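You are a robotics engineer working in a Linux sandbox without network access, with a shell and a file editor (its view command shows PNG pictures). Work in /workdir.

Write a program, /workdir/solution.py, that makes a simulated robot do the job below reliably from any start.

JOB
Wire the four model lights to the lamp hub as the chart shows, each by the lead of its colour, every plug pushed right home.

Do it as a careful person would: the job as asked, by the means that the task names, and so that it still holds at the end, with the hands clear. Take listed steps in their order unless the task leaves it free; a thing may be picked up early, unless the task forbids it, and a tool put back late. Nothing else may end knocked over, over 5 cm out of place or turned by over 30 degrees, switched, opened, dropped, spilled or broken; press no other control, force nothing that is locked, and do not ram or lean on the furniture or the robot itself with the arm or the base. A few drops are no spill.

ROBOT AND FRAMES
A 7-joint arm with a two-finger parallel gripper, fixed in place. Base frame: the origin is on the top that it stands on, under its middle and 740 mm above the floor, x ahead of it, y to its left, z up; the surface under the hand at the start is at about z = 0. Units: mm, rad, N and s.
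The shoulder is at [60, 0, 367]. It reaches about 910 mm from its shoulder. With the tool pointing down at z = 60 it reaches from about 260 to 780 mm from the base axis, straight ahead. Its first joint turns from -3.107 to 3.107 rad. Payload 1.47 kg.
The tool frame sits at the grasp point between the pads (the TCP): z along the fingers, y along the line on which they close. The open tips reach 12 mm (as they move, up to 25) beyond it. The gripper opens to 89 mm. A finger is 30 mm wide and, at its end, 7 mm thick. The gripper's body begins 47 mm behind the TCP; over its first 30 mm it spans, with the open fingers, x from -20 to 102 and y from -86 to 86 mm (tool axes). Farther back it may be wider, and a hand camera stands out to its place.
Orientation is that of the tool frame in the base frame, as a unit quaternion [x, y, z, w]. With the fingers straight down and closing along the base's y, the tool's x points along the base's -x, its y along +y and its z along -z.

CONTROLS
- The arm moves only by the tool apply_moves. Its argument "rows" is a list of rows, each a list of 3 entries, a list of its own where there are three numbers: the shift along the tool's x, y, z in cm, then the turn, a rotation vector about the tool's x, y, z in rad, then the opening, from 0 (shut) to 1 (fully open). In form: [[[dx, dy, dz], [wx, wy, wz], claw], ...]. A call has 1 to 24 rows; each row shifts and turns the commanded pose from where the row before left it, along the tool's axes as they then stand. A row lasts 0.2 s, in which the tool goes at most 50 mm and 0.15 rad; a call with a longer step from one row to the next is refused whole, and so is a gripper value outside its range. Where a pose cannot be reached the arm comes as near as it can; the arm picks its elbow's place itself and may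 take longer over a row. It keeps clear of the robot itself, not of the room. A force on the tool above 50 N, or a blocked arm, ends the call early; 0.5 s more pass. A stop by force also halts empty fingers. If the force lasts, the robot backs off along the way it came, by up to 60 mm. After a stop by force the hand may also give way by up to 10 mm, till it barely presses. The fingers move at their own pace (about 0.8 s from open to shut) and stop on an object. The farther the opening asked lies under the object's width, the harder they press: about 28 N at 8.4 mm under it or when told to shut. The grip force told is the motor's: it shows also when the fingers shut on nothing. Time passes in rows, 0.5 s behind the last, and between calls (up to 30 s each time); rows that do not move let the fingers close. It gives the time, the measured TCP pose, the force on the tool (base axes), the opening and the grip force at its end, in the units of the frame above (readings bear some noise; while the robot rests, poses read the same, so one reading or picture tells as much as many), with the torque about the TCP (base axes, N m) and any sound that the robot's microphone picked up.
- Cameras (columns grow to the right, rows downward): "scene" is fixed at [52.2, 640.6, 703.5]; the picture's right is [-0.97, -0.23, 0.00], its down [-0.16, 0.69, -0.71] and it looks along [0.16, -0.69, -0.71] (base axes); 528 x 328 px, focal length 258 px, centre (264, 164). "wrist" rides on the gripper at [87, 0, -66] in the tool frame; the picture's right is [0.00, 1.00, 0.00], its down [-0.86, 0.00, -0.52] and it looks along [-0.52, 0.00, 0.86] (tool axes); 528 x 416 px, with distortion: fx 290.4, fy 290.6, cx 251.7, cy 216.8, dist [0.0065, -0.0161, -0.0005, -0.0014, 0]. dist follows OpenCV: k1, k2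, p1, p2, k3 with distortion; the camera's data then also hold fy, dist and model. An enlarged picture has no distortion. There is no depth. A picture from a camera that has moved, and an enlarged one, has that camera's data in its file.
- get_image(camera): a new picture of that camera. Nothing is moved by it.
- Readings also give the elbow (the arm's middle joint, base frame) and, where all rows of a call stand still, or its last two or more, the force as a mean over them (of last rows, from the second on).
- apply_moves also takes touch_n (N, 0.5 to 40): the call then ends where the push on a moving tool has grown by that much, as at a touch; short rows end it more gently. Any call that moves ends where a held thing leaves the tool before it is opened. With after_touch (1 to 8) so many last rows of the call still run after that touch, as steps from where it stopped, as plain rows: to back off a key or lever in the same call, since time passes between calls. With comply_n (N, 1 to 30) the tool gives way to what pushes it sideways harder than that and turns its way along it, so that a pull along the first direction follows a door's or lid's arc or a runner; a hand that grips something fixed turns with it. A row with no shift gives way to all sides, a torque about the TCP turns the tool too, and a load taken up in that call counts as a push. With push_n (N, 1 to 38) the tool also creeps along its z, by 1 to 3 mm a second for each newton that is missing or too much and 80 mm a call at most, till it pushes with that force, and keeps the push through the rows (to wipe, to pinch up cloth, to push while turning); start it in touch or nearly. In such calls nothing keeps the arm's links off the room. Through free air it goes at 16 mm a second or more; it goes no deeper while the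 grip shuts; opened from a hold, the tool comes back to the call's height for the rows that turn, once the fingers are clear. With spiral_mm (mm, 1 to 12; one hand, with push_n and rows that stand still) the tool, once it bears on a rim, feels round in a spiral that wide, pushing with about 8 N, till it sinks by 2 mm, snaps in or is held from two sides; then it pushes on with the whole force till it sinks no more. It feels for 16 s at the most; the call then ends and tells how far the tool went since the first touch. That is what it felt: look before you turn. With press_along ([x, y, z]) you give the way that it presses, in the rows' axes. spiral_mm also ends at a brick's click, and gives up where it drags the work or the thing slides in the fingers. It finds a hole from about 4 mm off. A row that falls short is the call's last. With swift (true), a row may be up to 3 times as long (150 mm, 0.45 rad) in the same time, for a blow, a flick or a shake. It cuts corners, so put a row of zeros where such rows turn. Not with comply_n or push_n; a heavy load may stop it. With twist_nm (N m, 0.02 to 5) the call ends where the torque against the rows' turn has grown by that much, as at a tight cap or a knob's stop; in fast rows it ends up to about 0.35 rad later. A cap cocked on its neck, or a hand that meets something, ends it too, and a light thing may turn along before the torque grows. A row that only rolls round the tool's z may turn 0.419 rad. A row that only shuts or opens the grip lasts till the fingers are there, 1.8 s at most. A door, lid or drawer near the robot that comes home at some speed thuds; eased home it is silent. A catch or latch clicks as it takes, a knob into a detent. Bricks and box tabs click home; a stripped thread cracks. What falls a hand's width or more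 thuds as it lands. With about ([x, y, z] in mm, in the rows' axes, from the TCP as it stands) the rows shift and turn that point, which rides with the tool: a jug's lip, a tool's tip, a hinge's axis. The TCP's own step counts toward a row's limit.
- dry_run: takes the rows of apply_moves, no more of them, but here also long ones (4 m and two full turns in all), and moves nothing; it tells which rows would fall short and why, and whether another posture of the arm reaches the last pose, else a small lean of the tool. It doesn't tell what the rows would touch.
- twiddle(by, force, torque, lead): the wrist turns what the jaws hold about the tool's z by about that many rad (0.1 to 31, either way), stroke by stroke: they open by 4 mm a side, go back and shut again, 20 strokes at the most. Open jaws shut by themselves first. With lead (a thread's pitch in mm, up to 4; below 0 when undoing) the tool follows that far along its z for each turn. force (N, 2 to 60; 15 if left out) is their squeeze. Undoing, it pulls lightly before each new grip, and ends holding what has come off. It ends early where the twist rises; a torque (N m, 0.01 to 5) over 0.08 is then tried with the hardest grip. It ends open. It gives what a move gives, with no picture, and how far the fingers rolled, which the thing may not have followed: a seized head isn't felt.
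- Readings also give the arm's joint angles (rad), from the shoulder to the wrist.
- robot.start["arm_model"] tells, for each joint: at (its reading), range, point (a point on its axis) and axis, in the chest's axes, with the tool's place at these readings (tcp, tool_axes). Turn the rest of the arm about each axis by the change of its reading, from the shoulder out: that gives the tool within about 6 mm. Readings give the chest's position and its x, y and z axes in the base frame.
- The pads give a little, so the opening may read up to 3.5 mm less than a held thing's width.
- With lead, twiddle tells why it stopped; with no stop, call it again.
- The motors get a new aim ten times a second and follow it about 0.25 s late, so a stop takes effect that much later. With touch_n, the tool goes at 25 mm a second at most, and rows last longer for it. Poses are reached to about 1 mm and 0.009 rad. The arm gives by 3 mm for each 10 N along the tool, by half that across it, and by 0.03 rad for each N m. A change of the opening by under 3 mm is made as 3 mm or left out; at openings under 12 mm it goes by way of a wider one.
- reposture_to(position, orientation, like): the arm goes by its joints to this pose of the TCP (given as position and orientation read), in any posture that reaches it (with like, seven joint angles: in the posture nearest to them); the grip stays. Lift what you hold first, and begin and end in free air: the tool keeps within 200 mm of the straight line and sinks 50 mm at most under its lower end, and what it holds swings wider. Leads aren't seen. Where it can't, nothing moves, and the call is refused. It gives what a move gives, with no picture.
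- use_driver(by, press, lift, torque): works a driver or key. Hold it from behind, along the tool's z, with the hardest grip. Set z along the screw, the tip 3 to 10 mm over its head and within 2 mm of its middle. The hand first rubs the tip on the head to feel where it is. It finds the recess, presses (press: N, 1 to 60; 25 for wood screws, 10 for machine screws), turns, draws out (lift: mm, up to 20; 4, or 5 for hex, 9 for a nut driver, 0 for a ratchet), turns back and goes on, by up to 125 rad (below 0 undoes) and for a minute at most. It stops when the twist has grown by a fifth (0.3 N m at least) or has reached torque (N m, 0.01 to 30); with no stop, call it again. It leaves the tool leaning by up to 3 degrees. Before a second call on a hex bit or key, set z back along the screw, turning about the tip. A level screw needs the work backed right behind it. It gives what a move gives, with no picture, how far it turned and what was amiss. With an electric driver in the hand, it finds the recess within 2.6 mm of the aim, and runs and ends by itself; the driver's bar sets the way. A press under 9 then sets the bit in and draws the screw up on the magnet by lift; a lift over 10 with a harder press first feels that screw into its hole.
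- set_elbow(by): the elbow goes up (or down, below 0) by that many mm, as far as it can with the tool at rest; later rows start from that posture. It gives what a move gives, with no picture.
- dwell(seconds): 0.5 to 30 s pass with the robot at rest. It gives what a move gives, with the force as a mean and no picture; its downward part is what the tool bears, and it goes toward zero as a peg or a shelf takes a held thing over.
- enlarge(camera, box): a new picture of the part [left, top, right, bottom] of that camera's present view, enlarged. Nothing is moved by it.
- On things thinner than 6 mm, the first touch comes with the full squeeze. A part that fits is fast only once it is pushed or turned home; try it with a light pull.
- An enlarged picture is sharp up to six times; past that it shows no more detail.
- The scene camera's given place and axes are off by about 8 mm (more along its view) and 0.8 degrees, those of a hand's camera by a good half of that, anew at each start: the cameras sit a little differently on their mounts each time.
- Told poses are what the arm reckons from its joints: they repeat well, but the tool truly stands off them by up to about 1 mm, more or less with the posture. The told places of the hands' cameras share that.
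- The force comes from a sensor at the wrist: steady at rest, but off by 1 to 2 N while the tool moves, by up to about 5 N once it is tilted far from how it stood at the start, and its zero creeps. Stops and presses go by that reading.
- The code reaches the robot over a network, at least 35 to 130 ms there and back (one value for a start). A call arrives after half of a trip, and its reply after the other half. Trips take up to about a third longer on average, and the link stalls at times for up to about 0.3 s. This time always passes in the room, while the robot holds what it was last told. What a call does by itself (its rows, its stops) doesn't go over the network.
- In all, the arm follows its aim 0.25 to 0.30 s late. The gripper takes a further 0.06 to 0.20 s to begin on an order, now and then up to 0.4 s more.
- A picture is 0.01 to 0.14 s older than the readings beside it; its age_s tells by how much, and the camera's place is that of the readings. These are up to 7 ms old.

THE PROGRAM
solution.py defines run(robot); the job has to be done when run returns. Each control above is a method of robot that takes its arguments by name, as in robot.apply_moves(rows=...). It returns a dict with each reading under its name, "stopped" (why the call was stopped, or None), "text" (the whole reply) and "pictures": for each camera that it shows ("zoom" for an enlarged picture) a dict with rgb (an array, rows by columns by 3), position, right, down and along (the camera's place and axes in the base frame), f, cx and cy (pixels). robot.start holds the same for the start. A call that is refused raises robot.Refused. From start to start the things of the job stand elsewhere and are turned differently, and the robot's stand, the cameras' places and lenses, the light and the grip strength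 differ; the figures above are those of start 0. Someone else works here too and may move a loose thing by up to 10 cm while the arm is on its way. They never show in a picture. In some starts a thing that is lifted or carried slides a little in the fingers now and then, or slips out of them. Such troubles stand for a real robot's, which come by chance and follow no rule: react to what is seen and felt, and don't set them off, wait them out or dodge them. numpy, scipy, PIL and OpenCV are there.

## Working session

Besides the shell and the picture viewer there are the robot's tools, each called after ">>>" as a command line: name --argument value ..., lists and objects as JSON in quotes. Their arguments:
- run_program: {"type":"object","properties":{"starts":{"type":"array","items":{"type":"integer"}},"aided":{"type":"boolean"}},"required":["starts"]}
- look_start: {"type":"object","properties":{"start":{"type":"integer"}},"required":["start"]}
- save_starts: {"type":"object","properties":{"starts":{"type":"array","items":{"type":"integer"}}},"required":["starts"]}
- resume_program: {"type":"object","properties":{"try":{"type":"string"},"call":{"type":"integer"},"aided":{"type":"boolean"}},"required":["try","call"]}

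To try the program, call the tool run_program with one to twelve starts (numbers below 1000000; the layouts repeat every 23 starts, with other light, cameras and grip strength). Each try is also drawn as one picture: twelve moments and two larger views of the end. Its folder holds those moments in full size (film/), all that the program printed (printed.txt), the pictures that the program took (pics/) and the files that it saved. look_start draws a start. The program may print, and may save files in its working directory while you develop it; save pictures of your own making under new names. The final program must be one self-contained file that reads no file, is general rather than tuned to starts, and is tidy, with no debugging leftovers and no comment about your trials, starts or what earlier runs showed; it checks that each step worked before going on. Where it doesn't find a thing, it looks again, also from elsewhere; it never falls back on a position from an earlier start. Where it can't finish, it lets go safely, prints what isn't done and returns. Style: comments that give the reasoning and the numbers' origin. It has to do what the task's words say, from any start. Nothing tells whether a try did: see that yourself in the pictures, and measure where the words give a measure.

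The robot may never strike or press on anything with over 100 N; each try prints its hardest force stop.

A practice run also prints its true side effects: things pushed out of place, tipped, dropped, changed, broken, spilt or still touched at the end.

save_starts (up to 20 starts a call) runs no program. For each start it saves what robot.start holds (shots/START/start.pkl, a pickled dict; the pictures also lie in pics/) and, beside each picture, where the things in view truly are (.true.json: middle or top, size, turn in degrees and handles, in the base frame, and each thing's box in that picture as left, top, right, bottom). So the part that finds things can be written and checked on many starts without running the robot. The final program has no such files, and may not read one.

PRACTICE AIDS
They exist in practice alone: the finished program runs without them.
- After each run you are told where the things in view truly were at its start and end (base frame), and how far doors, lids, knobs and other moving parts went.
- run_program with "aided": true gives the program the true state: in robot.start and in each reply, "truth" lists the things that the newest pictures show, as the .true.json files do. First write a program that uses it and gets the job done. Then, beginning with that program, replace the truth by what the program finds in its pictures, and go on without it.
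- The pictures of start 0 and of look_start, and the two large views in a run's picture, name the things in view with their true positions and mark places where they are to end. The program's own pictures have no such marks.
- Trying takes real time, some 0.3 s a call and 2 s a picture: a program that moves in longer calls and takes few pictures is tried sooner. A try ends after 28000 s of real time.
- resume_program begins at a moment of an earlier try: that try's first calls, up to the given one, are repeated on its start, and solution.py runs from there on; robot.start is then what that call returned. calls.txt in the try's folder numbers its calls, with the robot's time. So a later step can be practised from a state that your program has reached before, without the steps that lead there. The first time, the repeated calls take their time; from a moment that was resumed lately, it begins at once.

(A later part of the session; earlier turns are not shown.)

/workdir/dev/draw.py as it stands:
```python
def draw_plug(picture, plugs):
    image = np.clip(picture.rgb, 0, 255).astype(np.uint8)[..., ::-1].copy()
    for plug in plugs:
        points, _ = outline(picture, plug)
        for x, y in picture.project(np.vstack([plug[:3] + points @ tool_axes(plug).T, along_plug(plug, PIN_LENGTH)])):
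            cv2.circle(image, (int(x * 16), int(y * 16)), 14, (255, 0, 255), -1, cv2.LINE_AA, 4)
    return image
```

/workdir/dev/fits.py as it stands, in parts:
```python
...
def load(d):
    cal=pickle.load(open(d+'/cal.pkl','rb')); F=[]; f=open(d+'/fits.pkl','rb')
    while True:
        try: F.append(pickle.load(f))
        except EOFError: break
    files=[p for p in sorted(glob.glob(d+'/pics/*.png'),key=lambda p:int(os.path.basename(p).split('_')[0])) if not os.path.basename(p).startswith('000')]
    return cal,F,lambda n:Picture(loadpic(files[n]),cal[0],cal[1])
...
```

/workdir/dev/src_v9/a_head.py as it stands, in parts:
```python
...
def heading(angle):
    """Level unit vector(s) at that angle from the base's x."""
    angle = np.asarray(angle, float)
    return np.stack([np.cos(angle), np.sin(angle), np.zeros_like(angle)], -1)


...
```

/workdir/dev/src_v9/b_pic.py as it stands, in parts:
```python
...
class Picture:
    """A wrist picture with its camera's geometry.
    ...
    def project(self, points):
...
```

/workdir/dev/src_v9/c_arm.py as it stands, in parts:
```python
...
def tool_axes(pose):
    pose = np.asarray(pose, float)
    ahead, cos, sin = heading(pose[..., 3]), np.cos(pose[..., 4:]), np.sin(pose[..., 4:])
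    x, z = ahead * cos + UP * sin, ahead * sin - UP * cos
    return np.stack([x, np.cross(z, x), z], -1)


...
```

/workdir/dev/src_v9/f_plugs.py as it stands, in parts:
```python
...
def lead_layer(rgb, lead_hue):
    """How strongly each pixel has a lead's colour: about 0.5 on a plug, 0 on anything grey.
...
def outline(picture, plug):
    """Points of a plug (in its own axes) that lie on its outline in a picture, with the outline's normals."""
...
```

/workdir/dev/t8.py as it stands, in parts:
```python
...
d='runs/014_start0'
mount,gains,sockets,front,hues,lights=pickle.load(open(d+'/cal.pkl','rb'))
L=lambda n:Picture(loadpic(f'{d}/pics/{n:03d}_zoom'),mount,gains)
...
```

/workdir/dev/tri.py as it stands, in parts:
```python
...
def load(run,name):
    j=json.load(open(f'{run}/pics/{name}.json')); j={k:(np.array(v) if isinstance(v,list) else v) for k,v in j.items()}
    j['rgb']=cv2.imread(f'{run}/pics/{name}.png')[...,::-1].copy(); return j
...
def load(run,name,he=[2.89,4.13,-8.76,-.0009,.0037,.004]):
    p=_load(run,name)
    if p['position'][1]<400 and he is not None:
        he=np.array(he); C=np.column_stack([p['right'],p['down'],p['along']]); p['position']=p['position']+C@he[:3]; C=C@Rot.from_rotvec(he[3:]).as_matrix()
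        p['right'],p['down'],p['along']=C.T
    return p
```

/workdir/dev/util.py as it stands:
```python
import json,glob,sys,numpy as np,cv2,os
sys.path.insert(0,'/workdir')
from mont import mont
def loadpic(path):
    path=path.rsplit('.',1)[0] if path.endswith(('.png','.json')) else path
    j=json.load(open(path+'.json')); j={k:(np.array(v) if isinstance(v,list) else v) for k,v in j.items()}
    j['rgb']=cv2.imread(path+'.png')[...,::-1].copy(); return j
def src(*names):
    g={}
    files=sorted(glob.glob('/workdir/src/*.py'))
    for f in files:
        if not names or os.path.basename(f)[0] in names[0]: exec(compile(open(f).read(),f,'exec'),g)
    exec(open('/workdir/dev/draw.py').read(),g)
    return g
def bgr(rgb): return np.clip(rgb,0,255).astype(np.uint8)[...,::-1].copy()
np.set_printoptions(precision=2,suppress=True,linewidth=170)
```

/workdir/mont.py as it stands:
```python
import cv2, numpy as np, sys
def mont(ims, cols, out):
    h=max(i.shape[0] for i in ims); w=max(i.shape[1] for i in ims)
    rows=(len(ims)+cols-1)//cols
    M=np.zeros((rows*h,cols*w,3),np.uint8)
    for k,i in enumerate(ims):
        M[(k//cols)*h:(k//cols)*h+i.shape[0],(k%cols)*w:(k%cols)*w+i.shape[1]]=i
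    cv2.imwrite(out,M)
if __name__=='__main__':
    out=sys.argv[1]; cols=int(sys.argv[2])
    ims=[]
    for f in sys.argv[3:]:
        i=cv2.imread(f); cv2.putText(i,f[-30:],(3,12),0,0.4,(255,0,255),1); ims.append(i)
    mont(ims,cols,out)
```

```bash
cd /workdir && grep -c TUG runs/056_*/log.txt; grep TUG runs/056_*/log.txt | cut -c1-200; cat dev/lg.sh; sh dev/lg.sh 056_start89 "held\|sight" 260
```

```text
runs/056_start71/log.txt:0
runs/056_start73/log.txt:0
runs/056_start79/log.txt:0
runs/056_start81/log.txt:0
runs/056_start88/log.txt:0
runs/056_start89/log.txt:0
runs/056_start90/log.txt:0
runs/056_start91/log.txt:0
runs/056_start94/log.txt:0
runs/056_start95/log.txt:0
runs/056_start96/log.txt:0
runs/056_start97/log.txt:0
# lg.sh run [pattern-to-drop]
for d in runs/$1*; do echo "#### $d"; grep -v "check\|${2:-zzzz}" $d/log.txt | sed -E 's/\.0\b//g; s/([0-9])\. /\1 /g; s/([0-9])\.\]/\1]/g; s/  */ /g; s/\[ /[/g' | awk '{ if ($2=="press") { printf "%s press n=%d", $1, NF-2; for(i=(NF>6?NF-3:3);i<=NF;i++) printf " %s",$i; print "" } else print }' | cut -c1-130 | head -${3:-120}; done
#### runs/056_start89
[44] cal [-1.3 -1.5 -4.3] [469.8 321.9 27.7] [50 -139 130 4] [6 4 7 5]
[44] == 3 3
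[54] loose [242 333 4] [36 91] 0.94 True [0 0.3 0.3 0.8 0.8 1.8 2.2]
[55] loose [221 377 6] [36 91] 0.94 True [0 0.3 0.3 0.8 0.8 1.8 2.2]
[55] plan [9.3] 45
[55] moving 1.46 5 3.141592653589793 [322 443] [36 35]
[62] found [243.2 333.3 5.2] [36.1 90 ] 1 1
[78] loose [317 445 6] [56 89] 1 True [0 0.3 0.3 0.8 0.8 1.8 2.2]
[79] loose [222 376 6] [28 91] 0.94 True [0 0.3 0.3 0.8 0.8 1.8 2.2]
[79] plan [2.5 1.3] 52
[86] found [221.5 375.9 6.5] [28.3 90.1] 1 0.93
[91] hold 0 12.7 [-0 -0.4 -0.5] [2.8 -0.4 39.1] 38 0.93
[92] insert 0.12 [28 5 124]
[97] yaw 5
[118] press n=11 2.8:14/0 0.6:15/1S 0.4:20/2 0.4:23/0
[122] seated [0 -0.1 0.5] 0.99 True
[126] == 3 5
[136] loose [313 445 6] [93 90] 1 True [0 0.3 0.3 0.8 0.8 1.8 2.2]
[136] plan [1.1] 52
[143] found [312.6 445.1 5.3] [92.6 89.9] 1 0.93
[148] hold -0 12.7 [-0 -0.1 -0.1] [3.3 -0.1 39.4] 37.8 0.97
[149] insert 0.29 [92 145 -135]
[155] yaw 145
[180] press n=15 1.3:15/2S 0.1:16/1 0.1:19/3 0:21/1
[184] seated [0.1 0.1 0.1] 0.9 True
[188] == 0 0
[198] loose [419 460 4] [213 90] 0.99 True [0 0.3 0.3 0.8 0.8 1.8 2.2]
[199] loose [451 423 5] [213 89] 0.93 True [0 0.3 0.3 0.8 0.8 1.8 2.2]
[199] plan [100] None
[199] moving 1.27 20 3.141592653589793 [244 323] [213 255]
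[206] found [450.3 423.5 6.4] [213.2 90.2] 1 1
[222] loose [417 456 6] [236 87] 1 True [0 0.3 0.3 0.8 0.8 2 2.2]
[223] loose [241 326 6] [241 90] 1 True [0 0.3 0.3 0.8 0.8 1.8 2.2]
[223] plan [100 100] None
[223] moving 1.74 9 3.141592653589793 [438 410] [236 295]
[230] found [415.7 458 8.3] [236 90] 0.96 1
[246] loose [439 410 5] [295 89] 1 True [0 0.3 0.3 1.3 0.8 1.8 3.5]
[247] loose [239 328 5] [224 90] 1 True [0 0.3 0.3 0.8 0.8 1.8 2.2]
[247] plan [0.9 100 ] 52
[254] found [438.3 409.6 6.3] [294.5 90.1] 1 0.93
[259] hold 0.2 13.3 [-0 -0 -0.2] [2.9 -0 39.3] 37.7 0.99
[260] insert 0.08 [295 265 -172]
[265] yaw 265
[273] covers [[0, 0, 0], [0, 0, 0], [0, 0, 0], [0, 0.69, 0]]
[287] press n=12 1.3:11/3S 0.3:14/3 0.1:17/1 0.1:20/2
[291] seated [-0.1 0 0 ] 0.84 True
[295] == 0 6
[305] loose [243 333 7] [203 92] 1 True [0 0.3 0.3 0.8 0.8 2.3 2.2]
[305] plan [0.4] 60
[312] found [241.9 332 6.2] [203.1 89.7] 0.98 0.93
[317] hold 0.5 13.3 [-0 -0.1 -0.5] [-0.2 -0.1 38.4] 29.9 0.94
[318] insert 0.29 [203 155 45]
[324] yaw 155
[328] SLID 0.67 [-0.2 0.6 -1.8] 0.7 0.66
[337] press n=3 10.4:3/1 10.3:10/3 10.2:14/2
[349] press n=9 2.7:10/1 1.2:10/1S 1.1:18/3 1:23/2
[353] seated [0 0 -0.3] 1 True
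[357] == 2 2
[362] port [0 0 0 0.01]
[367] loose [361 533 4] [206 89] 1 True [0 0.3 0.3 0.8 0.8 1.8 2.2]
[368] loose [390 494 5] [206 89] 0.91 True [0 0.3 0.3 0.8 0.8 1.8 2.2]
[368] plan [100] None
[368] moving 1.97 27 3.141592653589793 [354 496] [206 115]
[375] found [388.6 493.4 6.1] [206.2 90.5] 1 1
[391] loose [361 534 4] [206 89] 0.99 True [0 0.3 0.3 0.8 0.8 1.8 2.2]
[392] loose [354 496 4] [115 92] 0.99 True [0 0.3 0.3 0.8 0.8 1.8 2.2]
[392] plan [1.1 100 ] 60
[399] found [353.3 495.5 6.9] [114.6 89.8] 0.99 0.93
[404] hold 0.2 13.3 [-0 0 0.1] [-0.6 0 38.8] 30 0.89
[405] insert 1.1 [115 5 113]
[410] yaw 5
[416] SLID 0.5 [-0.1 -0.2 0 ] 0.2 0.57
[418] covers [[0, 0, 0], [0, 0, 0], [0, 0, 0], [0.26, 0.25, 0.25]]
[418] yaw 155
[426] covers [[0, 0, 0], [0, 0, 0], [0, 0.18, 0.28], [0, 0, 0]]
[426] TROUBLE 2 2 a cord is in the way at the socket
[450] == 2 2
[455] port [0 0 0 0.01]
[460] loose [362 550 4] [111 91] 1 True [0 0.3 0.3 0.8 0.8 1.8 2.2]
[461] loose [344 490 5] [115 92] 0.99 True [0 0.3 0.3 0.8 1.2 2.3 2.2]
[461] plan [1.1] 60
[461] moving 1.18 1 0 [311 453] [115 75]
[468] found [343.8 489.2 6.2] [115.3 89.8] 0.92 0.93
[484] loose [362 551 4] [111 91] 1 True [0 0.3 0.3 0.8 0.8 1.8 2.2]
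[485] loose [299 454 4] [137 90] 1 True [0 0.3 0.3 0.8 1.2 2.2 2.2]
[485] plan [1.6 1 ] 60
[492] found [360.6 550.2 7 ] [110.9 89.6] 0.99 0.93
[497] hold 0.1 12.7 [-0 -0.2 -0.1] [-0.6 -0.2 38.9] 30.1 0.94
[498] insert 1.03 [111 5 137]
[503] yaw 5
[511] covers [[0, 0, 0], [0, 0, 0], [0, 0, 0], [0.25, 0.26, 0.25]]
[511] yaw 155
[533] press n=12 0.2:14/2 0.2:18/2 0.1:20/1 0.1:22/1
[537] seated [-0.1 -0.2 -0.3] 1 True
[541] == 2 7
[551] loose [279 460 7] [118 91] 0.69 True [0 0.3 0.3 0.8 1.2 2.4 2.2]
[551] plan [0.1] 60
[558] found [279.1 459.7 11.6] [117.4 99.8] 0.58 0.55
[558] TROUBLE 2 7 the plug is not seen to lie on the table
[563] == 2 7
[573] loose [279 460 7] [118 91] 0.67 True [0 0.3 0.3 0.8 1.2 2.4 2.2]
[573] plan [0.1] 60
[573] moving 1.56 1 0 [269 411] [118 155]
[580] found [278.1 460.6 14.2] [120.4 99.2] 0.46 0.54
[583] TROUBLE 2 7 the fingers shut to 0 mm, not on a plug
[588] == 2 7
[598] loose [263 442 7] [138 91] 0.6 True [0 0.3 0.3 0.8 1.4 2.7 2.2]
[598] plan [0.1] 60
[605] found [261.4 440.2 6 ] [139.6 85.9] 0.54 0.56
[609] TROUBLE 2 7 the fingers shut to 18 mm, not on a plug
[616] == 2 7
[626] loose [263 442 6] [135 91] 0.67 True [0 0.3 0.3 0.8 1.3 2.4 2.2]
[626] plan [0.1] 60
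[626] moving 1.58 1 0 [339 481] [135 135]
[633] found [261.9 438.3 7.7] [141 88] 0.45 0.56
[649] loose [343 485 7] [132 89] 0.61 True [0 0.3 0.3 0.8 1.2 2.2 2.2]
[649] plan [0.8] 52
[656] found [342 485 8.9] [132.2 84 ] 0.63 0.69
[660] TROUBLE 2 7 the fingers shut to 17.7 mm, not on a plug
[667] == 1 1
[672] port [0 0 0.09 0 ]
[672] brush -11 61 135
[684] loose [366 418 3] [52 90] 1 True [0 0.3 0.3 2.2 0.8 1.8 5 ]
[685] loose [396 383 4] [56 89] 1 True [0 0.3 0.3 0.8 0.8 1.8 2.2]
[685] plan [6] 45
[692] found [395.6 383.3 7.3] [56.4 89.6] 1 0.93
[697] hold 0.2 13.3 [-0 0.4 0.1] [6.9 0.4 39.2] 45.1 0.97
[698] insert 3.43 [57 125 145]
[703] yaw 125
[711] covers [[0.03, 0, 0], [0, 0, 0], [0.2, 0.22, 0.28], [0, 0, 0.05]]
[711] yaw 155
[719] covers [[0, 0, 0], [0, 0, 0], [0.27, 0.29, 0.28], [0, 0, 0.11]]
[719] TROUBLE 1 1 a cord is in the way at the socket
[741] == 1 1
[746] port [0.02 0 0.13 0 ]
[746] brush -11 58.99999999999997 135
[758] loose [361 422 4] [88 91] 1 True [0 0.3 0.3 2.5 1 2.5 4.6]
[759] loose [399 388 6] [52 92] 0.96 True [0 0.3 0.6 0.8 1.3 2.3 2.2]
[759] plan [5] 52
[759] moving 3.79 68 0 [382 524] [52 115]
[766] found [397.1 385.2 4.2] [51.3 65.3] 1 1
[782] loose [384 526 4] [100 88] 0.99 True [0 0.3 0.3 0.8 0.8 1.8 2.2]
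[783] loose [365 426 4] [52 91] 1 True [0 0.9 0.3 2.9 0.8 1.8 6.2]
[783] plan [3.8 3.1] 60
[790] found [383.4 524.3 6.5] [99.8 70.9] 1 1
[795] hold 0.3 12.7 [-0 -0.1 -0.1] [5.1 -0.1 38.9] 22.1 1
[796] insert 3.23 [100 135 143]
[801] yaw 135
[805] SLID 0.89 [-0.4 -0.4 3 ] 0.6 0.91
[809] covers [[0, 0.02, 0], [0, 0, 0], [0.12, 0.15, 0.13], [0, 0, 0]]
[809] yaw 115
[831] press n=12 4.4:18/1 0.7:14/1S 0.4:18/1 0.4:21/1
[835] seated [0.1 0 1 ] 0.99 True
[852] press n=15 -0.8:24/0 -0.7:26/0 -0.7:27/1 -1.2:23/3
[856] seated [-0.4 -0.2 0.1] 1 True
[860] == 1 4
[870] loose [356 434 4] [96 91] 1 True [0.1 1.8 0.3 2.7 0.8 1.8 5.7]
[870] plan [3.8] 45
[877] found [355.9 433.8 5.4] [95.6 89.9] 1 0.93
[882] hold 0.3 12.7 [-0 -0.2 0.1] [6.8 -0.2 39.2] 45.3 1
[883] insert 1.61 [96 195 -135]
[889] yaw 195
[916] press n=17 1.3:14/5S 0.3:19/6 0.2:18/2 0.2:23/5
[920] seated [0 -0.1 -0.2] 1 True
[935] == 2 7
[945] loose [338 483 6] [142 90] 0.61 True [0 0.3 0.3 0.8 1.3 2.3 2.2]
[945] plan [0.8] 52
[952] found [338.2 482.5 11 ] [141.5 94.9] 0.62 0.65
[952] TROUBLE 2 7 the plug is not seen to lie on the table
[957] == 2 7
[967] loose [338 483 6] [142 90] 0.6 True [0 0.3 0.3 0.8 1.3 2.3 2.2]
[967] plan [0.8] 52
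[967] moving 1.58 1 0 [403 502] [142 95]
[974] found [337.3 483.2 12 ] [141.3 93.1] 0.51 0.8
[990] loose [403 502 6] [99 91] 0.59 True [0 0.3 0.3 0.8 1.3 2.3 2.2]
[990] plan [0.9] 52
[997] found [402.1 502 11.6] [98.1 93.9] 0.61 0.8
[997] TROUBLE 2 7 the plug is not seen to lie on the table
[1002] == 2 7
[1012] loose [403 502 6] [99 90] 0.61 True [0 0.3 0.3 0.8 1.3 2.3 2.2]
[1012] plan [0.9] 52
[1019] found [401.6 501.6 11.8] [98.3 95.4] 0.61 0.67
[1019] TROUBLE 2 7 the plug is not seen to lie on the table
[1024] == 2 7
[1034] loose [403 502 7] [99 90] 0.59 True [0 0.3 0.3 0.8 1.3 2.3 2.2]
[1034] plan [0.9] 52
[1034] moving 1.42 1 0 [467 523] [99 75]
[1041] found [402.6 502.3 11.7] [98.1 93.5] 0.51 0.8
[1057] loose [467 525 7] [70 90] 0.58 True [0 0.3 0.3 0.8 1.3 2.4 2.2]
[1057] plan [1.1] 52
[1064] found [465.3 525 12.3] [69.9 95.4] 0.61 0.68
[1064] TROUBLE 2 7 the plug is not seen to lie on the table
[1080] == 2 7
[1090] loose [467 525 7] [70 90] 0.56 True [0 0.3 0.3 0.8 1.3 2.4 2.2]
[1090] plan [1.1] 52
[1097] found [465.3 525.1 11.9] [69.9 95.3] 0.61 0.65
[1097] TROUBLE 2 7 the plug is not seen to lie on the table
[1102] == 2 7
[1112] loose [466 526 7] [70 90] 0.57 True [0 0.3 0.3 0.8 1.3 2.4 2.2]
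[1112] plan [1.1] 52
[1112] moving 3.27 3 0 [247 347] [70 175]
[1119] found [465.4 524.9 11.7] [69.8 95 ] 0.51 0.7
[1135] loose [245 347 5] [173 87] 1 True [0 0.3 0.3 0.8 0.9 1.9 2.2]
[1135] plan [1] 52
[1142] found [245 346.3 5.4] [174.2 80.6] 1 0.93
[1147] hold 0.1 13.3 [-0.8 0.2 0.1] [2.4 0.2 39.7] 28.5 0.97
[1148] insert 0.4 [174 115 45]
[1154] yaw 115
[1168] press n=4 10.2:0/0 8.5:5/1 8.5:12/2 8.4:18/1
[1175] press n=4 8.9:0/0 8.7:4/1 8.6:11/2 8.6:18/2
[1182] press n=4 9.1:-0/0 8.2:4/1 8.2:11/2 8.2:18/2
[1188] press n=3 9:0/0 8.5:8/2 8.5:15/2
[1203] press n=12 1:26/2 0.7:23/1 -0.5:27/2S -0.5:23/1
[1207] seated [-0.1 -0 1.2] 0.51 True
```

View /workdir/runs/056_start89/film.png

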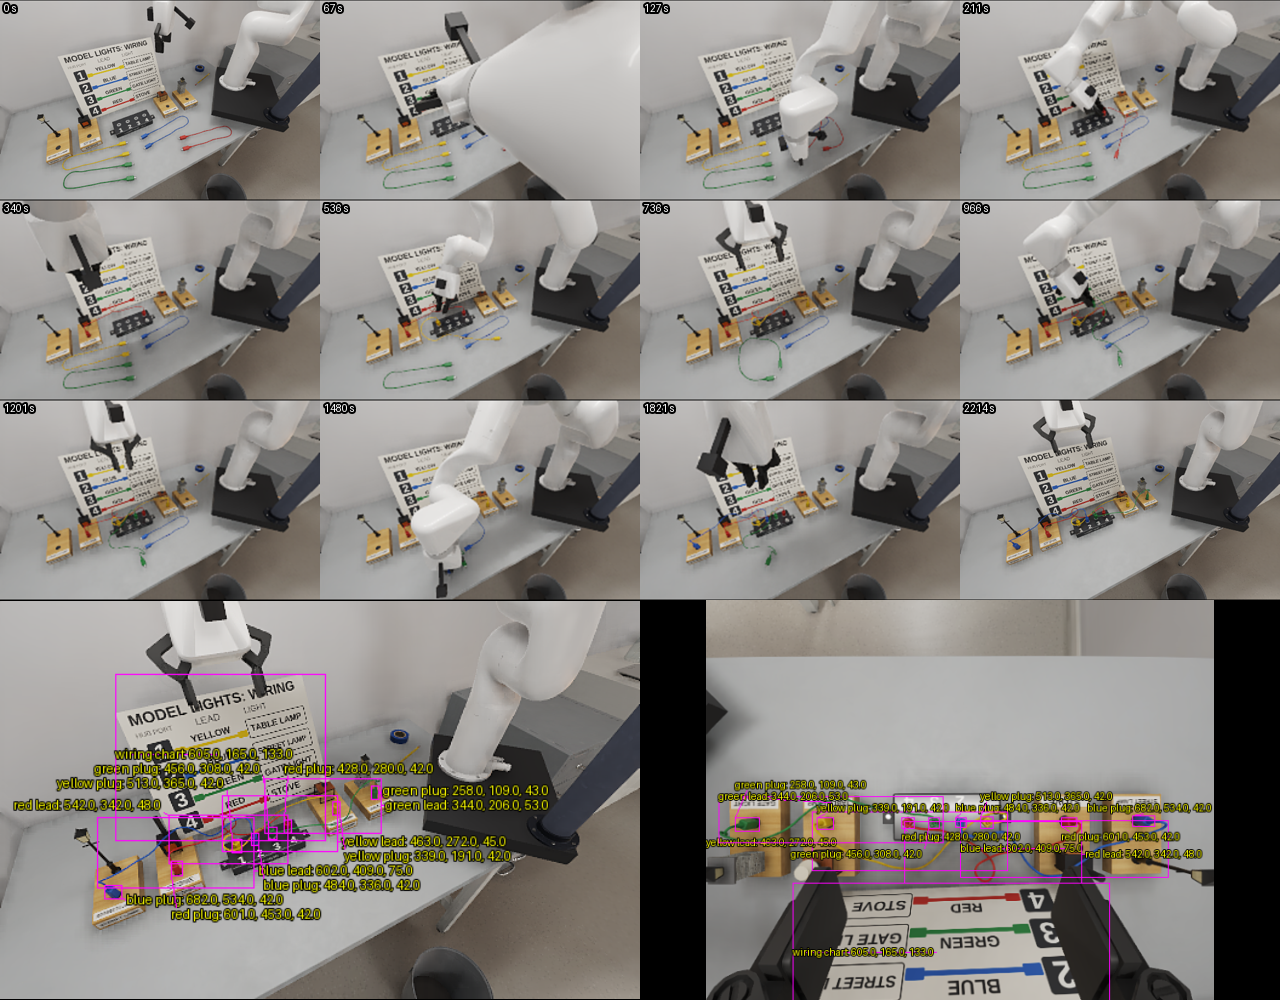

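```bash
cd /workdir && grep -n -i "stop" runs/056_start89/calls.txt | grep -v "as much as" | head; head -5 runs/056_start89/calls.txt | cut -c1-300; cat dev/pic_at.py; cat dev/t46.py; ls runs/056_start89 | head -30; cat dev/dbg.py
```

```text
1 2.8 s apply_moves
2 4.9 s reposture_to
3 6.0 s dwell
4 6.0 s get_image
5 8.4 s reposture_to
# pic_at.py run call call ... : the pictures taken at these logged calls (or the latest before)
from util import *
d='runs/'+sys.argv[1]
calls=[l.split() for l in open(d+'/calls.txt')]
pc=[int(c[0]) for c in calls if c[3] in('get_image','enlarge')]
fs=sorted([f for f in glob.glob(d+'/pics/*.png') if not os.path.basename(f).startswith('000')],key=lambda p:int(os.path.basename(p).split('_')[0]))
# the log counts dry runs too
pl=open(d+'/calls.txt').read().count('dry_run')
ims=[]
for a in sys.argv[2:]:
    lo,hi=(list(map(int,a.split('-')))*2)[:2]
    ks=[k for k,c in enumerate(pc) if lo<=c<=hi] or [max(k for k,c in enumerate(pc) if c<=lo)]
    for k in ks:
        p=loadpic(fs[k-len(pc)]); i=bgr(p['rgb'].astype(float)*min(170./float(np.percentile(p['rgb'],70)),1.6)); i=cv2.resize(i,(396,312),interpolation=cv2.INTER_AREA)
        cv2.putText(i,str(pc[k]),(3,15),0,.6,(255,0,255),2); ims.append(i)
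mont(ims,4,'v/a.png'); print(len(pc),len(fs),pl)
# contact sheet of wrist/zoom pictures between two calls: t46.py run lo hi [kind] [every]
from util import *
d='runs/'+sys.argv[1]; lo,hi=int(sys.argv[2]),int(sys.argv[3]); kind=sys.argv[4] if len(sys.argv)>4 else ''
fs=sorted([f for f in glob.glob(d+'/pics/*.png') if not os.path.basename(f).startswith('000')],key=lambda p:int(os.path.basename(p).split('_')[0]))
pc=[int(c.split()[0]) for c in open(d+'/calls.txt') if c.split()[3] in('get_image','enlarge')]
ims=[]
for f,c in zip(fs,pc):
    if lo<=c<=hi and kind in f:
        i=cv2.imread(f).astype(float); i=np.clip(i*min(170./np.percentile(i,70),1.6),0,255).astype(np.uint8)
        i=cv2.resize(i,(264,208),interpolation=cv2.INTER_AREA); cv2.putText(i,str(c),(3,15),0,.55,(255,0,255),2); ims.append(i)
print(len(ims)); mont(ims[:36],6,'v/a.png')
cal.pkl
calls.txt
film
film.png
fits.pkl
log.txt
pics
printed.txt
solution.py
start.pkl
state_1002.pkl
state_1024.pkl
state_1080.pkl
state_1102.pkl
state_126.pkl
state_188.pkl
state_295.pkl
state_357.pkl
state_44.pkl
state_450.pkl
state_541.pkl
state_563.pkl
state_588.pkl
state_616.pkl
state_667.pkl
state_741.pkl
state_860.pkl
state_935.pkl
state_957.pkl


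import pickle
_LOG = open("log.txt", "w")
_CALLS = [0]
def log(*a):
    print(f"[{_CALLS[0]}]", *a, file=_LOG, flush=True)
    pass
def extra(reply):
    return [l for l in reply['text'].split('\n') if not l.startswith(('time','position','orient','ft_f','moment','gripper_w','grasp_f','joint','elbow','chest'))]
def save(arm, bench, hues, lights):
    pickle.dump((arm.mount, arm.gains, bench.sockets, bench.front, hues, lights), open('cal.pkl', 'wb'))
    log("cal", arm.mount[:3].round(1), bench.hub.round(1), np.round(hues), lights)
np.set_printoptions(precision=2, suppress=True, linewidth=200)
class _Counted:
    def __init__(s, r): s._r = r
    def __getattr__(s, k):
        v = getattr(s._r, k)
        if k in ('start', 'Refused') or not callable(v): return v
        def f(**kw):
            _CALLS[0] += 1
            return v(**kw)
        return f
_run = run
def run(robot):
    _run(_Counted(robot))
_PICS = []
_look = Arm.look
def look(self, *a, **k):
    p = _look(self, *a, **k); p.data['n'] = len(_PICS); _PICS.append(_CALLS[0]); return p
Arm.look = look
_fit = fit_plug
_FITS = open('fits.pkl', 'wb')
def fit_plug(picture, hue, guess, spread, *a, **k):
    r = _fit(picture, hue, guess, spread, *a, **k)
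    import sys
    pickle.dump(dict(call=_CALLS[0], pics=[picture.data['n']], hue=hue, guess=guess, spread=spread, result=r, who=sys._getframe(1).f_code.co_name), _FITS); _FITS.flush()
    return r
def checkpoint(w, lead, number):
    log("==", lead, number)
    pickle.dump((w.arm.mount, w.arm.gains, w.bench.sockets, w.bench.front, w.hues, w.lights, set(w.standing), w.hand.aim_error, w.arm.opening), open(f'state_{_CALLS[0]}.pkl', 'wb'))
_run0 = run
def run(robot):
    pickle.dump({k: v for k, v in robot.start.items() if k != 'pictures'}, open('start.pkl', 'wb'))
    _run0(robot)
```

```bash
cd /workdir && python3 dev/pic_at.py 056_start89 558 952 1064 1142 1147 1156-1165 1207 && awk '$1>=1186 && $1<=1215' runs/056_start89/calls.txt; awk 'NF>4' runs/056_start89/calls.txt | head
```

```text
279 279 13
1186 2171.4 s apply_moves
1187 2172.4 s apply_moves
1188 2173.3 s apply_moves
1189 2174.3 s apply_moves
1190 2175.5 s apply_moves
1191 2176.5 s apply_moves
1192 2177.5 s apply_moves
1193 2178.4 s apply_moves
1194 2179.4 s apply_moves
1195 2180.4 s apply_moves
1196 2181.4 s apply_moves
1197 2182.3 s apply_moves
1198 2183.3 s apply_moves
1199 2184.3 s apply_moves
1200 2185.3 s apply_moves
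1201 2186.2 s apply_moves
1202 2187.2 s apply_moves
1203 2188.2 s apply_moves
1204 2189.2 s apply_moves
1205 2190.2 s apply_moves
1206 2192.8 s apply_moves
1207 2192.8 s enlarge
1208 2193.8 s apply_moves
1209 2196.1 s apply_moves
1210 2199.7 s apply_moves
1211 2208.8 s apply_moves
1212 2210.8 s reposture_to
1213 2211.9 s dwell
1214 2213.2 s apply_moves
1215 2213.3 s get_image
```

View /workdir/v/a.png

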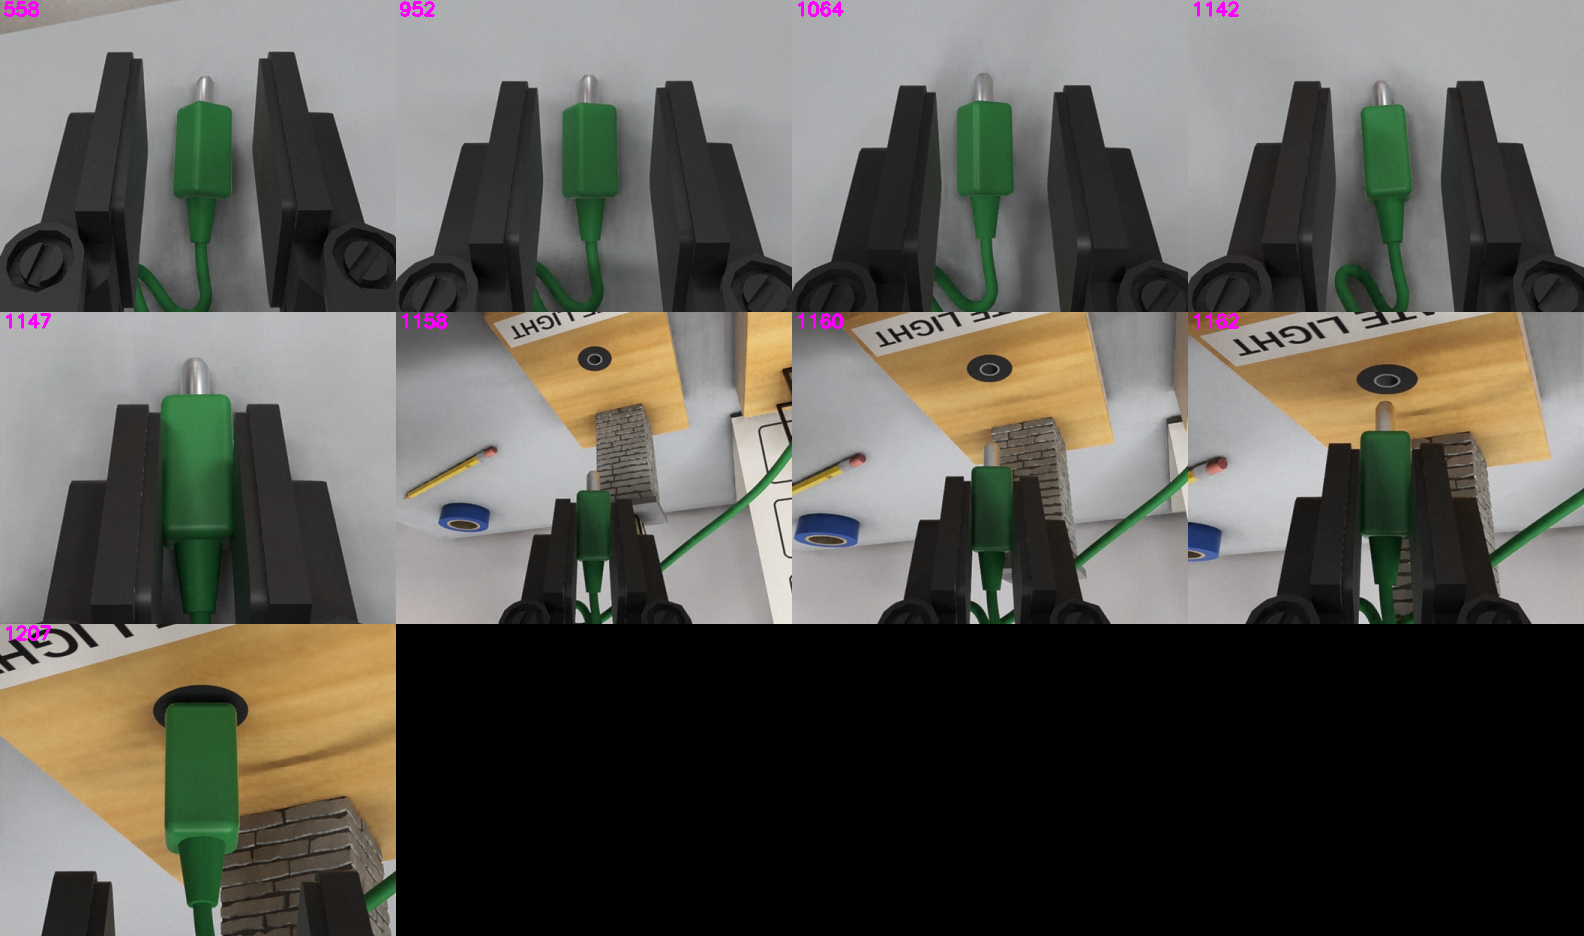

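```bash
cd /workdir && cat src/f_plugs.py | sed -n 1,220p; cat dev/t45.py; awk '{d=$2-p; p=$2; if (($1>=578 && $1<=590)||($1>=603 && $1<=617)||($1>=632 && $1<=642)||($1>=654&&$1<=668)) printf "%s %s %.1f; ", $1,$4,d}' runs/056_start89/calls.txt
```

```text
# --------------------------------------------------------------------------
# Plugs.  A plug's pose is given like the hand's, with z along the pin: its
# lean is 90 degrees when it lies and 0 when it stands in a socket.
# --------------------------------------------------------------------------

LYING = 90 * DEG


def along_plug(plug, distance):
    """The point on a plug's axis that far ahead of the body's front."""
    return plug[..., :3] + distance * tool_axes(plug)[..., 2]


def middle_of(plug):
    return along_plug(plug, -BODY_LENGTH / 2)


def plug_at(middle, yaw, lean):
    return pose_with([0, 0, -BODY_LENGTH / 2], middle, yaw, lean)


def plug_parts():
    """Points whose convex hulls are the rounded body and the boot, in the plug's axes."""
    ways = np.array([unit(w) for w in itertools.product((-2, -1, 0, 1, 2), repeat=3) if any(w)])
    inner = np.array([PLUG_HALF, PLUG_HALF, BODY_LENGTH / 2]) - EDGE_RADIUS
    body = [signs * inner + EDGE_RADIUS * way - [0, 0, BODY_LENGTH / 2]
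            for signs in np.array(list(itertools.product((-1, 1), repeat=3)))
            for way in ways if (way * signs >= 0).all()]
    circle = heading(np.arange(16) * np.pi / 8)
    boot = [radius * circle - (BODY_LENGTH + back) * UP for radius, back in zip(BOOT_RADII, (0, BOOT_LENGTH))]
    return np.array(body), np.vstack(boot)


PLUG_PARTS = plug_parts()


def lead_layer(rgb, lead_hue):
    """How strongly each pixel has a lead's colour: about 0.5 on a plug, 0 on anything grey.
    Wood, half saturated, is only 13 degrees of hue from yellow; a plug's shaded faces
    drift as far, but they are deeply saturated."""
    hue, saturation, value = hue_saturation_value(rgb)
    off = np.abs((hue - lead_hue + 180) % 360 - 180)
    allowed = np.interp(saturation, [0.6, 0.8], [12, 24])
    return (np.clip((allowed - off) / 6, 0, 1) * saturation * value / (value + 60)).astype(np.float32)


def cords_on(picture, socket, reach, hues):
    """For each lead, the share of a square round a socket that it covers in a picture."""
    colours = picture.sample(picture.project(plane_grid(socket + CORD_RADIUS * UP, reach, reach, 1)))
    return np.array([np.mean(lead_layer(colours, hue) > 0.2) for hue in hues])


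def plug_patterns(yaw, step):
    """Weights that ask for colour on a lying plug's boot and on one flank of its body (a cord cannot
    cover both), and for none on a narrow margin; what lies farther off does not count."""
    offsets = plane_grid(np.zeros(3), 28, 28, step)
    behind, left = -offsets @ heading(yaw) - BODY_LENGTH / 2, offsets @ heading(yaw + np.pi / 2)
    beyond = np.abs(left) - np.where(behind < 0, PLUG_HALF, np.interp(behind, [0, BOOT_LENGTH], BOOT_RADII))
    alongside = (behind > -BODY_LENGTH) & (behind < BOOT_LENGTH)
    boot, margin = alongside & (behind >= 0) & (beyond < -0.5), alongside & (np.abs(beyond - 3) < 2)
    front = (beyond < 0) & (np.abs(behind + BODY_LENGTH + 4) < 3)
    flanks = [alongside & (behind < 0) & (beyond < 0) & (side * left > 2.5) for side in (1, -1)]
    rest = 0.2 * boot / boot.sum() - 0.7 * margin / margin.sum() - 0.3 * front / front.sum()
    return [(0.8 * flank / flank.sum() + rest).astype(np.float32) for flank in flanks]


def spot_plugs(picture, lead_hue, hues, middle, reach):
    """Rough poses of the lying plugs of one colour within `reach` of a place, the clearest first.
    A perfect plug scores 1; a cord, a quarter as wide, stays under 0.45."""
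    step, half = 1.25, 30
    grid = plane_grid(at_height(middle, middle[2] + 3), reach, reach, step)
    own, *others = (np.clip(picture.flatten(grid, step, lead_layer(picture.rgb, hue)) / 0.3, 0, 1)
                    for hue in sorted(hues, key=lambda hue: hue != lead_hue))
    layer = np.minimum(own + 0.45 * np.max(others, 0), 1)      # under another lead there may be either
    layer, grid = np.pad(layer, half), np.pad(grid, ((half, half), (half, half), (0, 0)), "edge")
    patterns = {yaw: plug_patterns(yaw, step) for yaw in np.arange(0, 360, 10) * DEG}
    found = []
    for row, col in peaks(np.pad(cv2.GaussianBlur(own, (0, 0), 4 / step), half), 0.45, 6)[:40]:
        patch = layer[row - half:row + half + 1, col - half:col + half + 1]
        if patch.shape != (2 * half + 1, 2 * half + 1):
            continue
        scores = {yaw: np.minimum(*(cv2.matchTemplate(patch, p, cv2.TM_CCORR) for p in pair))
                  for yaw, pair in patterns.items()}
        yaw = max(scores, key=lambda yaw: scores[yaw].max())
        cell = np.add((row, col), np.unravel_index(scores[yaw].argmax(), scores[yaw].shape)) - len(scores[yaw]) // 2
        found.append((scores[yaw].max(), plug_at(at_height(grid[tuple(cell)], middle[2]), yaw, LYING)))
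    plugs = []
    for score, plug in sorted(found, key=lambda f: -f[0]):
        if score > 0.45 and all(np.linalg.norm(middle_of(plug) - middle_of(p)) > 11 for p in plugs):
            plugs.append(plug)
    return plugs


def outline(picture, plug):
    """Points of a plug (in its own axes) that lie on its outline in a picture, with the outline's normals."""
    axes = tool_axes(plug)
    spacing = picture.scale(plug[:3])      # one point to a millimetre
    pixels = [picture.project(plug[:3] + part @ axes.T).astype(np.float32) for part in PLUG_PARTS]
    hulls = [cv2.convexHull(p, returnPoints=False).ravel() for p in pixels]
    points, normals = [], []
    for n, (part, hull) in enumerate(zip(PLUG_PARTS, hulls)):
        corners = pixels[n][hull]
        sides = np.roll(corners, -1, 0) - corners
        lengths = np.linalg.norm(sides, axis=1)
        way = np.r_[0, np.cumsum(lengths)]
        for distance in np.arange(0, way[-1], spacing):
            k = np.searchsorted(way, distance, "right") - 1
            share = (distance - way[k]) / lengths[k]
            point = (1 - share) * part[hull[k]] + share * part[hull[(k + 1) % len(hull)]]
            place = tuple(map(float, corners[k] + share * sides[k]))
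            free = cv2.pointPolygonTest(pixels[1 - n][hulls[1 - n]], place, True) < -spacing
            if free and point[2] > 1 - BODY_LENGTH - BOOT_LENGTH:
                points.append(point)
                normals.append(sides[k, ::-1] * [1, -1] / lengths[k])
    return np.array(points), np.array(normals)


def fit_plug(picture, lead_hue, guess, spread, reaches=(4, 2.5, 1.5, 1)):
    """Fit a plug's outline to the edges of its colour.  `spread` tells how far the guess may be
    off, along its own axes and in yaw and lean.  Gives the pose and the share of the outline seen."""
    layer, spread, change = lead_layer(picture.rgb, lead_hue), np.array(spread, float), np.zeros(5)

    def pose(change):
        return guess + np.r_[tool_axes(guess) @ change[:3], change[3:]]

    def pixels(change):
        plug = pose(change)
        return picture.project(plug[:3] + points @ tool_axes(plug).T)

    def misses(change):
        return ((pixels(change) - edge) * normals).sum(1) * seen / scale

    scale = picture.scale(guess[:3])
    for reach in reaches:
        points, normals = outline(picture, pose(change))
        near, offsets = pixels(change), np.arange(-reach, reach + 0.01, 0.05) * scale
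        profile = picture.sample(near[:, None] + normals[:, None] * offsets[:, None], layer)
        fall = -np.gradient(cv2.GaussianBlur(profile, (0, 0), 3, sigmaY=0.01), axis=1)
        weight = np.clip(fall - 0.6 * fall.max(1, keepdims=True), 0, None) ** 2 + 1e-12
        seen = (np.ptp(profile, axis=1) > 0.1) & (fall.max(1) > 0.002) & picture.inside(near, reach * scale)
        edge = near + normals * (weight @ offsets / weight.sum(1))[:, None]
        # The misses of neighbouring points are not independent: the guess weighs as for 0.5 mm noise.
        change = least_squares(lambda c: np.r_[soft(misses(c), reach / 5), 0.5 * c / spread], change,
                               x_scale=[1, 1, 1, 0.05, 0.05]).x
    return pose(change), np.mean(seen & (np.abs(misses(change)) < 0.6))


def fit_standing(picture, lead_hue, socket, yaw):
    """The pose of a plug that stands in a socket, and the share of its outline seen.
    The outline takes its height from the foot, for which a cord of the same colour may pass;
    so the two shoulders have a vote as well."""
    plug, share = max((fit_plug(picture, lead_hue, np.r_[socket + gap * UP, yaw, 0], (0.03, 2, 10, 0.1, 0.01))
                       for gap in (0, 4.5)), key=lambda fit: fit[1])
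    layer, (ahead, left, _) = lead_layer(picture.rgb, lead_hue), tool_axes(plug).T
    view = unit(plug[:3] + BODY_LENGTH * UP - picture.eye)
    far_edge = (plug[:3] + (BODY_LENGTH - EDGE_RADIUS) * UP - (PLUG_HALF - EDGE_RADIUS) * ahead
                + 0.9 * EDGE_RADIUS * unit(UP - view[2] * view))      # a little lower toward the corners
    votes, cord_at_foot = [0.0], False
    for side in (left, -left):
        strip = plane_grid(far_edge + 5.1 * side + 1.5 * UP, 3.5, 0.3, 0.1, UP, side)
        fall = -np.gradient(cv2.GaussianBlur(picture.sample(picture.project(strip), layer), (0, 0), 2).mean(0))
        votes.append((strip[0, fall.argmax()] - far_edge)[2] if fall.max() > 0.01 else 0.0)
        foot = plane_grid(socket + (PLUG_HALF + 2) * side + UP, 1, 3, 0.5, side, UP)
        cord_at_foot |= np.mean(picture.sample(picture.project(foot), layer) > 0.15) > 0.1
    rise = np.median(votes)      # a cord that passes behind the shoulders makes them seem higher
    return shifted(plug, (rise if cord_at_foot else min(rise, 0)) * UP), share


def soft(misses, scale):
    """Misses shrunk so that far ones, from a crossing cord or a finger, hardly count."""
    return np.sign(misses) * scale * np.sqrt(np.log1p((misses / scale) ** 2))


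# gaps of every plug in runs made by the clean file, from the pictures alone
from util import *
from multiprocessing import Pool
G=src('abcdef'); globals().update(G)
HUES=[50,-138,134,2]; LIGHT=[6,4,7,5]
def one(d):
    fs=sorted([f for f in glob.glob(d+'/pics/*.png') if not os.path.basename(f).startswith('000')],key=lambda p:int(os.path.basename(p).split('_')[0]))
    pc=[int(c.split()[0]) for c in open(d+'/calls.txt') if c.split()[3] in('get_image','enlarge')]
    D=[loadpic(f) for f in fs[:20]]; gains=grey_gains(D[0]['rgb'])
    for k in range(1,5):
        p=Picture(D[k],np.zeros(6),gains); ports=find_ports(p)
        if ports is None: continue
        sq=np.cross(unit(ports[-1]-ports[0]),UP); front=max((sq,-sq),key=lambda f:len(find_lights(p,f))); lights=find_lights(p,front)
        if len(lights)==4: break
    right=np.cross(UP,front); S=np.array([*sorted(ports,key=right.dot),*sorted(lights,key=right.dot)])
    mount,S=calibrate([Picture(x,np.zeros(6),gains) for x,c in zip(D[k:],pc[k:]) if c<42],S,np.zeros(6))
    import pickle; pickle.dump((mount,gains,S,heading(bearing(S[3]-S[0])-np.pi/2),HUES,np.array(LIGHT)),open('v/cal_'+os.path.basename(d)+'.pkl','wb'))
    res={}
    for f,c in zip(fs,pc):
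        if 'zoom' not in f: continue
        j=json.load(open(f[:-4]+'.json')); eye=np.array(j['position'])
        if eye[2]>135: continue
        p=Picture(loadpic(f),mount,gains)
        for n,s in enumerate(S):
            px=p.project(s+15*UP)
            if np.abs(px-[264,208]).max()<25 and 125<np.linalg.norm(p.eye-s)<200:
                lead=n if n<4 else LIGHT.index(n); yaw=bearing(p.eye-s)
                yaw=bearing(p.axes[:,0])+np.pi/2
                m,clear=fit_rim(p,s,n<4,yaw+np.arange(-100,101,4)*DEG,2); m=m if clear>.6 else s
                plug,share=fit_standing(p,HUES[lead],m,yaw)
                if share>.45 and plug[2]-m[2]<6: res.setdefault(n,[]).append((c,round(float(plug[2]-m[2]),1),round(float(share),2),round(float(clear),2)))
    return d,res
if __name__=='__main__':
  with Pool(2) as pool:
    for d,res in pool.map(one,[d for pre in sys.argv[1:] for d in sorted(glob.glob(f'runs/{pre}*'))]):
        print(d,' '.join(f"{n}:"+'>'.join(f"{r[1]}" for r in res[n])+f"@{res[n][-1][0]}"+('?' if min(res[n][-1][2:])<.7 else '') for n in sorted(res)))
578 enlarge 0.1; 579 apply_moves 1.6; 580 enlarge 0.1; 581 apply_moves 3.3; 582 apply_moves 1.7; 583 apply_moves 1.4; 584 get_image 0.0; 585 apply_moves 1.8; 586 apply_moves 2.4; 587 apply_moves 3.6; 588 apply_moves 9.5; 589 reposture_to 1.8; 590 dwell 1.1; 603 enlarge 0.0; 604 apply_moves 2.9; 605 enlarge 0.0; 606 apply_moves 2.6; 607 apply_moves 2.3; 608 apply_moves 1.0; 609 apply_moves 1.2; 610 get_image 0.0; 611 apply_moves 1.2; 612 apply_moves 2.0; 613 apply_moves 1.0; 614 apply_moves 2.2; 615 apply_moves 3.6; 616 apply_moves 10.4; 617 reposture_to 1.5; 632 apply_moves 1.7; 633 enlarge 0.0; 634 apply_moves 3.5; 635 apply_moves 1.8; 636 apply_moves 1.2; 637 apply_moves 3.2; 638 apply_moves 4.8; 639 apply_moves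 2.8; 640 apply_moves 2.9; 641 apply_moves 1.0; 642 apply_moves 2.3; 654 enlarge 0.1; 655 apply_moves 2.4; 656 enlarge 0.1; 657 apply_moves 2.6; 658 apply_moves 2.5; 659 apply_moves 1.0; 660 apply_moves 1.2; 661 get_image 0.0; 662 apply_moves 1.2; 663 apply_moves 1.8; 664 apply_moves 1.0; 665 apply_moves 2.2; 666 apply_moves 3.6; 667 apply_moves 10.2; 668 reposture_to 1.4; 
```

```bash
cd /workdir && cat > dev/t50.py <<'E'
from util import *
import pickle
G=src('abcdef'); globals().update(G)
d='runs/056_start89'
mount,gains,S,front,hues,lights=pickle.load(open(d+'/cal.pkl','rb'))
fs=sorted([f for f in glob.glob(d+'/pics/*.png') if not os.path.basename(f).startswith('000')],key=lambda p:int(os.path.basename(p).split('_')[0]))
f=open(d+'/fits.pkl','rb'); R=[]
while True:
    try: R.append(pickle.load(f))
    except EOFError: break
ims=[]
for r in R:
    if r['call']==1207:
        p=Picture(loadpic(fs[r['pics'][0]]),mount,gains)
        print(r['guess'],r['result'],S[7])
        i=bgr(p.rgb.astype(float)*1.3).copy()
        plug=r['result'][0]; pts,n=outline(p,plug)
        for q in p.project(plug[:3]+pts@tool_axes(plug).T): cv2.circle(i,tuple(int(v) for v in q.round()),1,(255,0,255),-1)
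        for s,c in ((r['guess'][:3]*[1,1,0]+[0,0,S[7][2]],(0,255,255)),(S[7],(255,255,0))):
            for q in p.project(s+9*heading(np.arange(0,6.3,.2))): cv2.circle(i,tuple(int(v) for v in q.round()),1,c,-1)
        ims.append(i); ims.append(bgr(np.repeat(lead_layer(p.rgb,r['hue'])[...,None],3,2)*500))
mont(ims,2,'v/a.png')
E
PYTHONPATH=dev python3 dev/t50.py; grep "held\|sight" runs/056_start89/log.txt | tail -4; grep -h seated runs/056_*/log.txt | awk '{print $(NF-2), $(NF-1)}' | tr -d ']' | sort -k2 -n | head -12; grep -h "seated" runs/056_*/log.txt | wc -l
```

```text
[1158] held [-0.  -0.4  1.1] 0.86 3.3
[1160] held [-0.  -0.   0.3] 0.91 4.0
[1162] held [-0.   0.  -0.8] 0.67 4.9
[1162] sight [ 0.8 -1.2  0.5] 3
 0.71
 0.81
 0.84
 0.94
 0.99
 0.99
 1.0
 1.0
 1.0
 1.0
 1.0
 1.0
103Traceback (most recent call last):
  File "/workdir/dev/t50.py", line 1, in <module>
    from util import *
  File "/workdir/dev/util.py", line 1, in <module>
    import json,glob,sys,numpy as np,cv2,os
ModuleNotFoundError: No module named 'cv2'
```

View /workdir/v/a.png

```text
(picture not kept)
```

```bash
cd /workdir && python3 dev/t50.py; grep "seated" runs/056_*/log.txt | sed -E 's/ +/ /g; s/ \]/]/' | awk '$(NF-1)<0.8 || $NF=="False" || ($(NF-2)+0)>=0.5'
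```

```text
[257.96 109.52  28.22   1.94   0.  ] (array([257.88, 109.49,  29.82,   1.98,  -0.  ]), np.float64(0.5058823529411764)) [257.24 110.82  27.68]
[257.96 109.52  32.72   1.94   0.  ] (array([257.89, 109.5 ,  29.81,   1.98,  -0.  ]), np.float64(0.5058823529411764)) [257.24 110.82  27.68]
runs/056_start71/log.txt:[489] seated [-0.3 0.1 0.7] 0.72 True
runs/056_start71/log.txt:[505] seated [-0.1 0. -0.1] 0.68 True
runs/056_start73/log.txt:[485] seated [-0. 0. -0.] 0.62 True
runs/056_start79/log.txt:[342] seated [-0.2 0. 0.5] 0.92 True
runs/056_start79/log.txt:[530] seated [-0. 0.1 -0.] 0.71 True
runs/056_start81/log.txt:[583] seated [-0.1 0. -0.4] 0.63 True
runs/056_start88/log.txt:[532] seated [-0.1 -0.1 -0.3] 0.55 True
runs/056_start89/log.txt:[122] seated [ 0. -0.1 0.5] 0.99 True
runs/056_start89/log.txt:[835] seated [0.1 0. 1.] 0.99 True
runs/056_start89/log.txt:[1207] seated [-0.1 -0. 1.2] 0.51 True
runs/056_start90/log.txt:[400] seated [0.2 0. 0.5] 0.95 True
runs/056_start90/log.txt:[475] seated [-0.1 0.1 0.3] 0.69 True
runs/056_start90/log.txt:[564] seated [-0.1 -0. 0.6] 1.0 True
runs/056_start91/log.txt:[179] seated [ 0. -0.1 1.] 1.0 True
runs/056_start91/log.txt:[536] seated [-1.2 0.4 6.5] 0.4 True
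runs/056_start94/log.txt:[242] seated [-0. -0.1 0.5] 1.0 True
runs/056_start94/log.txt:[579] seated [-0.2 0.1 0.1] 0.75 True
runs/056_start95/log.txt:[226] seated [0. 0.1 0.5] 1.0 True
runs/056_start95/log.txt:[338] seated [-0. 0.1 0.8] 1.0 True
runs/056_start95/log.txt:[420] seated [-0. -0. 0.6] 0.98 True
runs/056_start95/log.txt:[579] seated [-0.1 -0.1 0.2] 0.67 True
runs/056_start96/log.txt:[478] seated [-0.1 0.1 0.2] 0.64 True
runs/056_start97/log.txt:[621] seated [-0. 0.1 -0.1] 0.71 True
```

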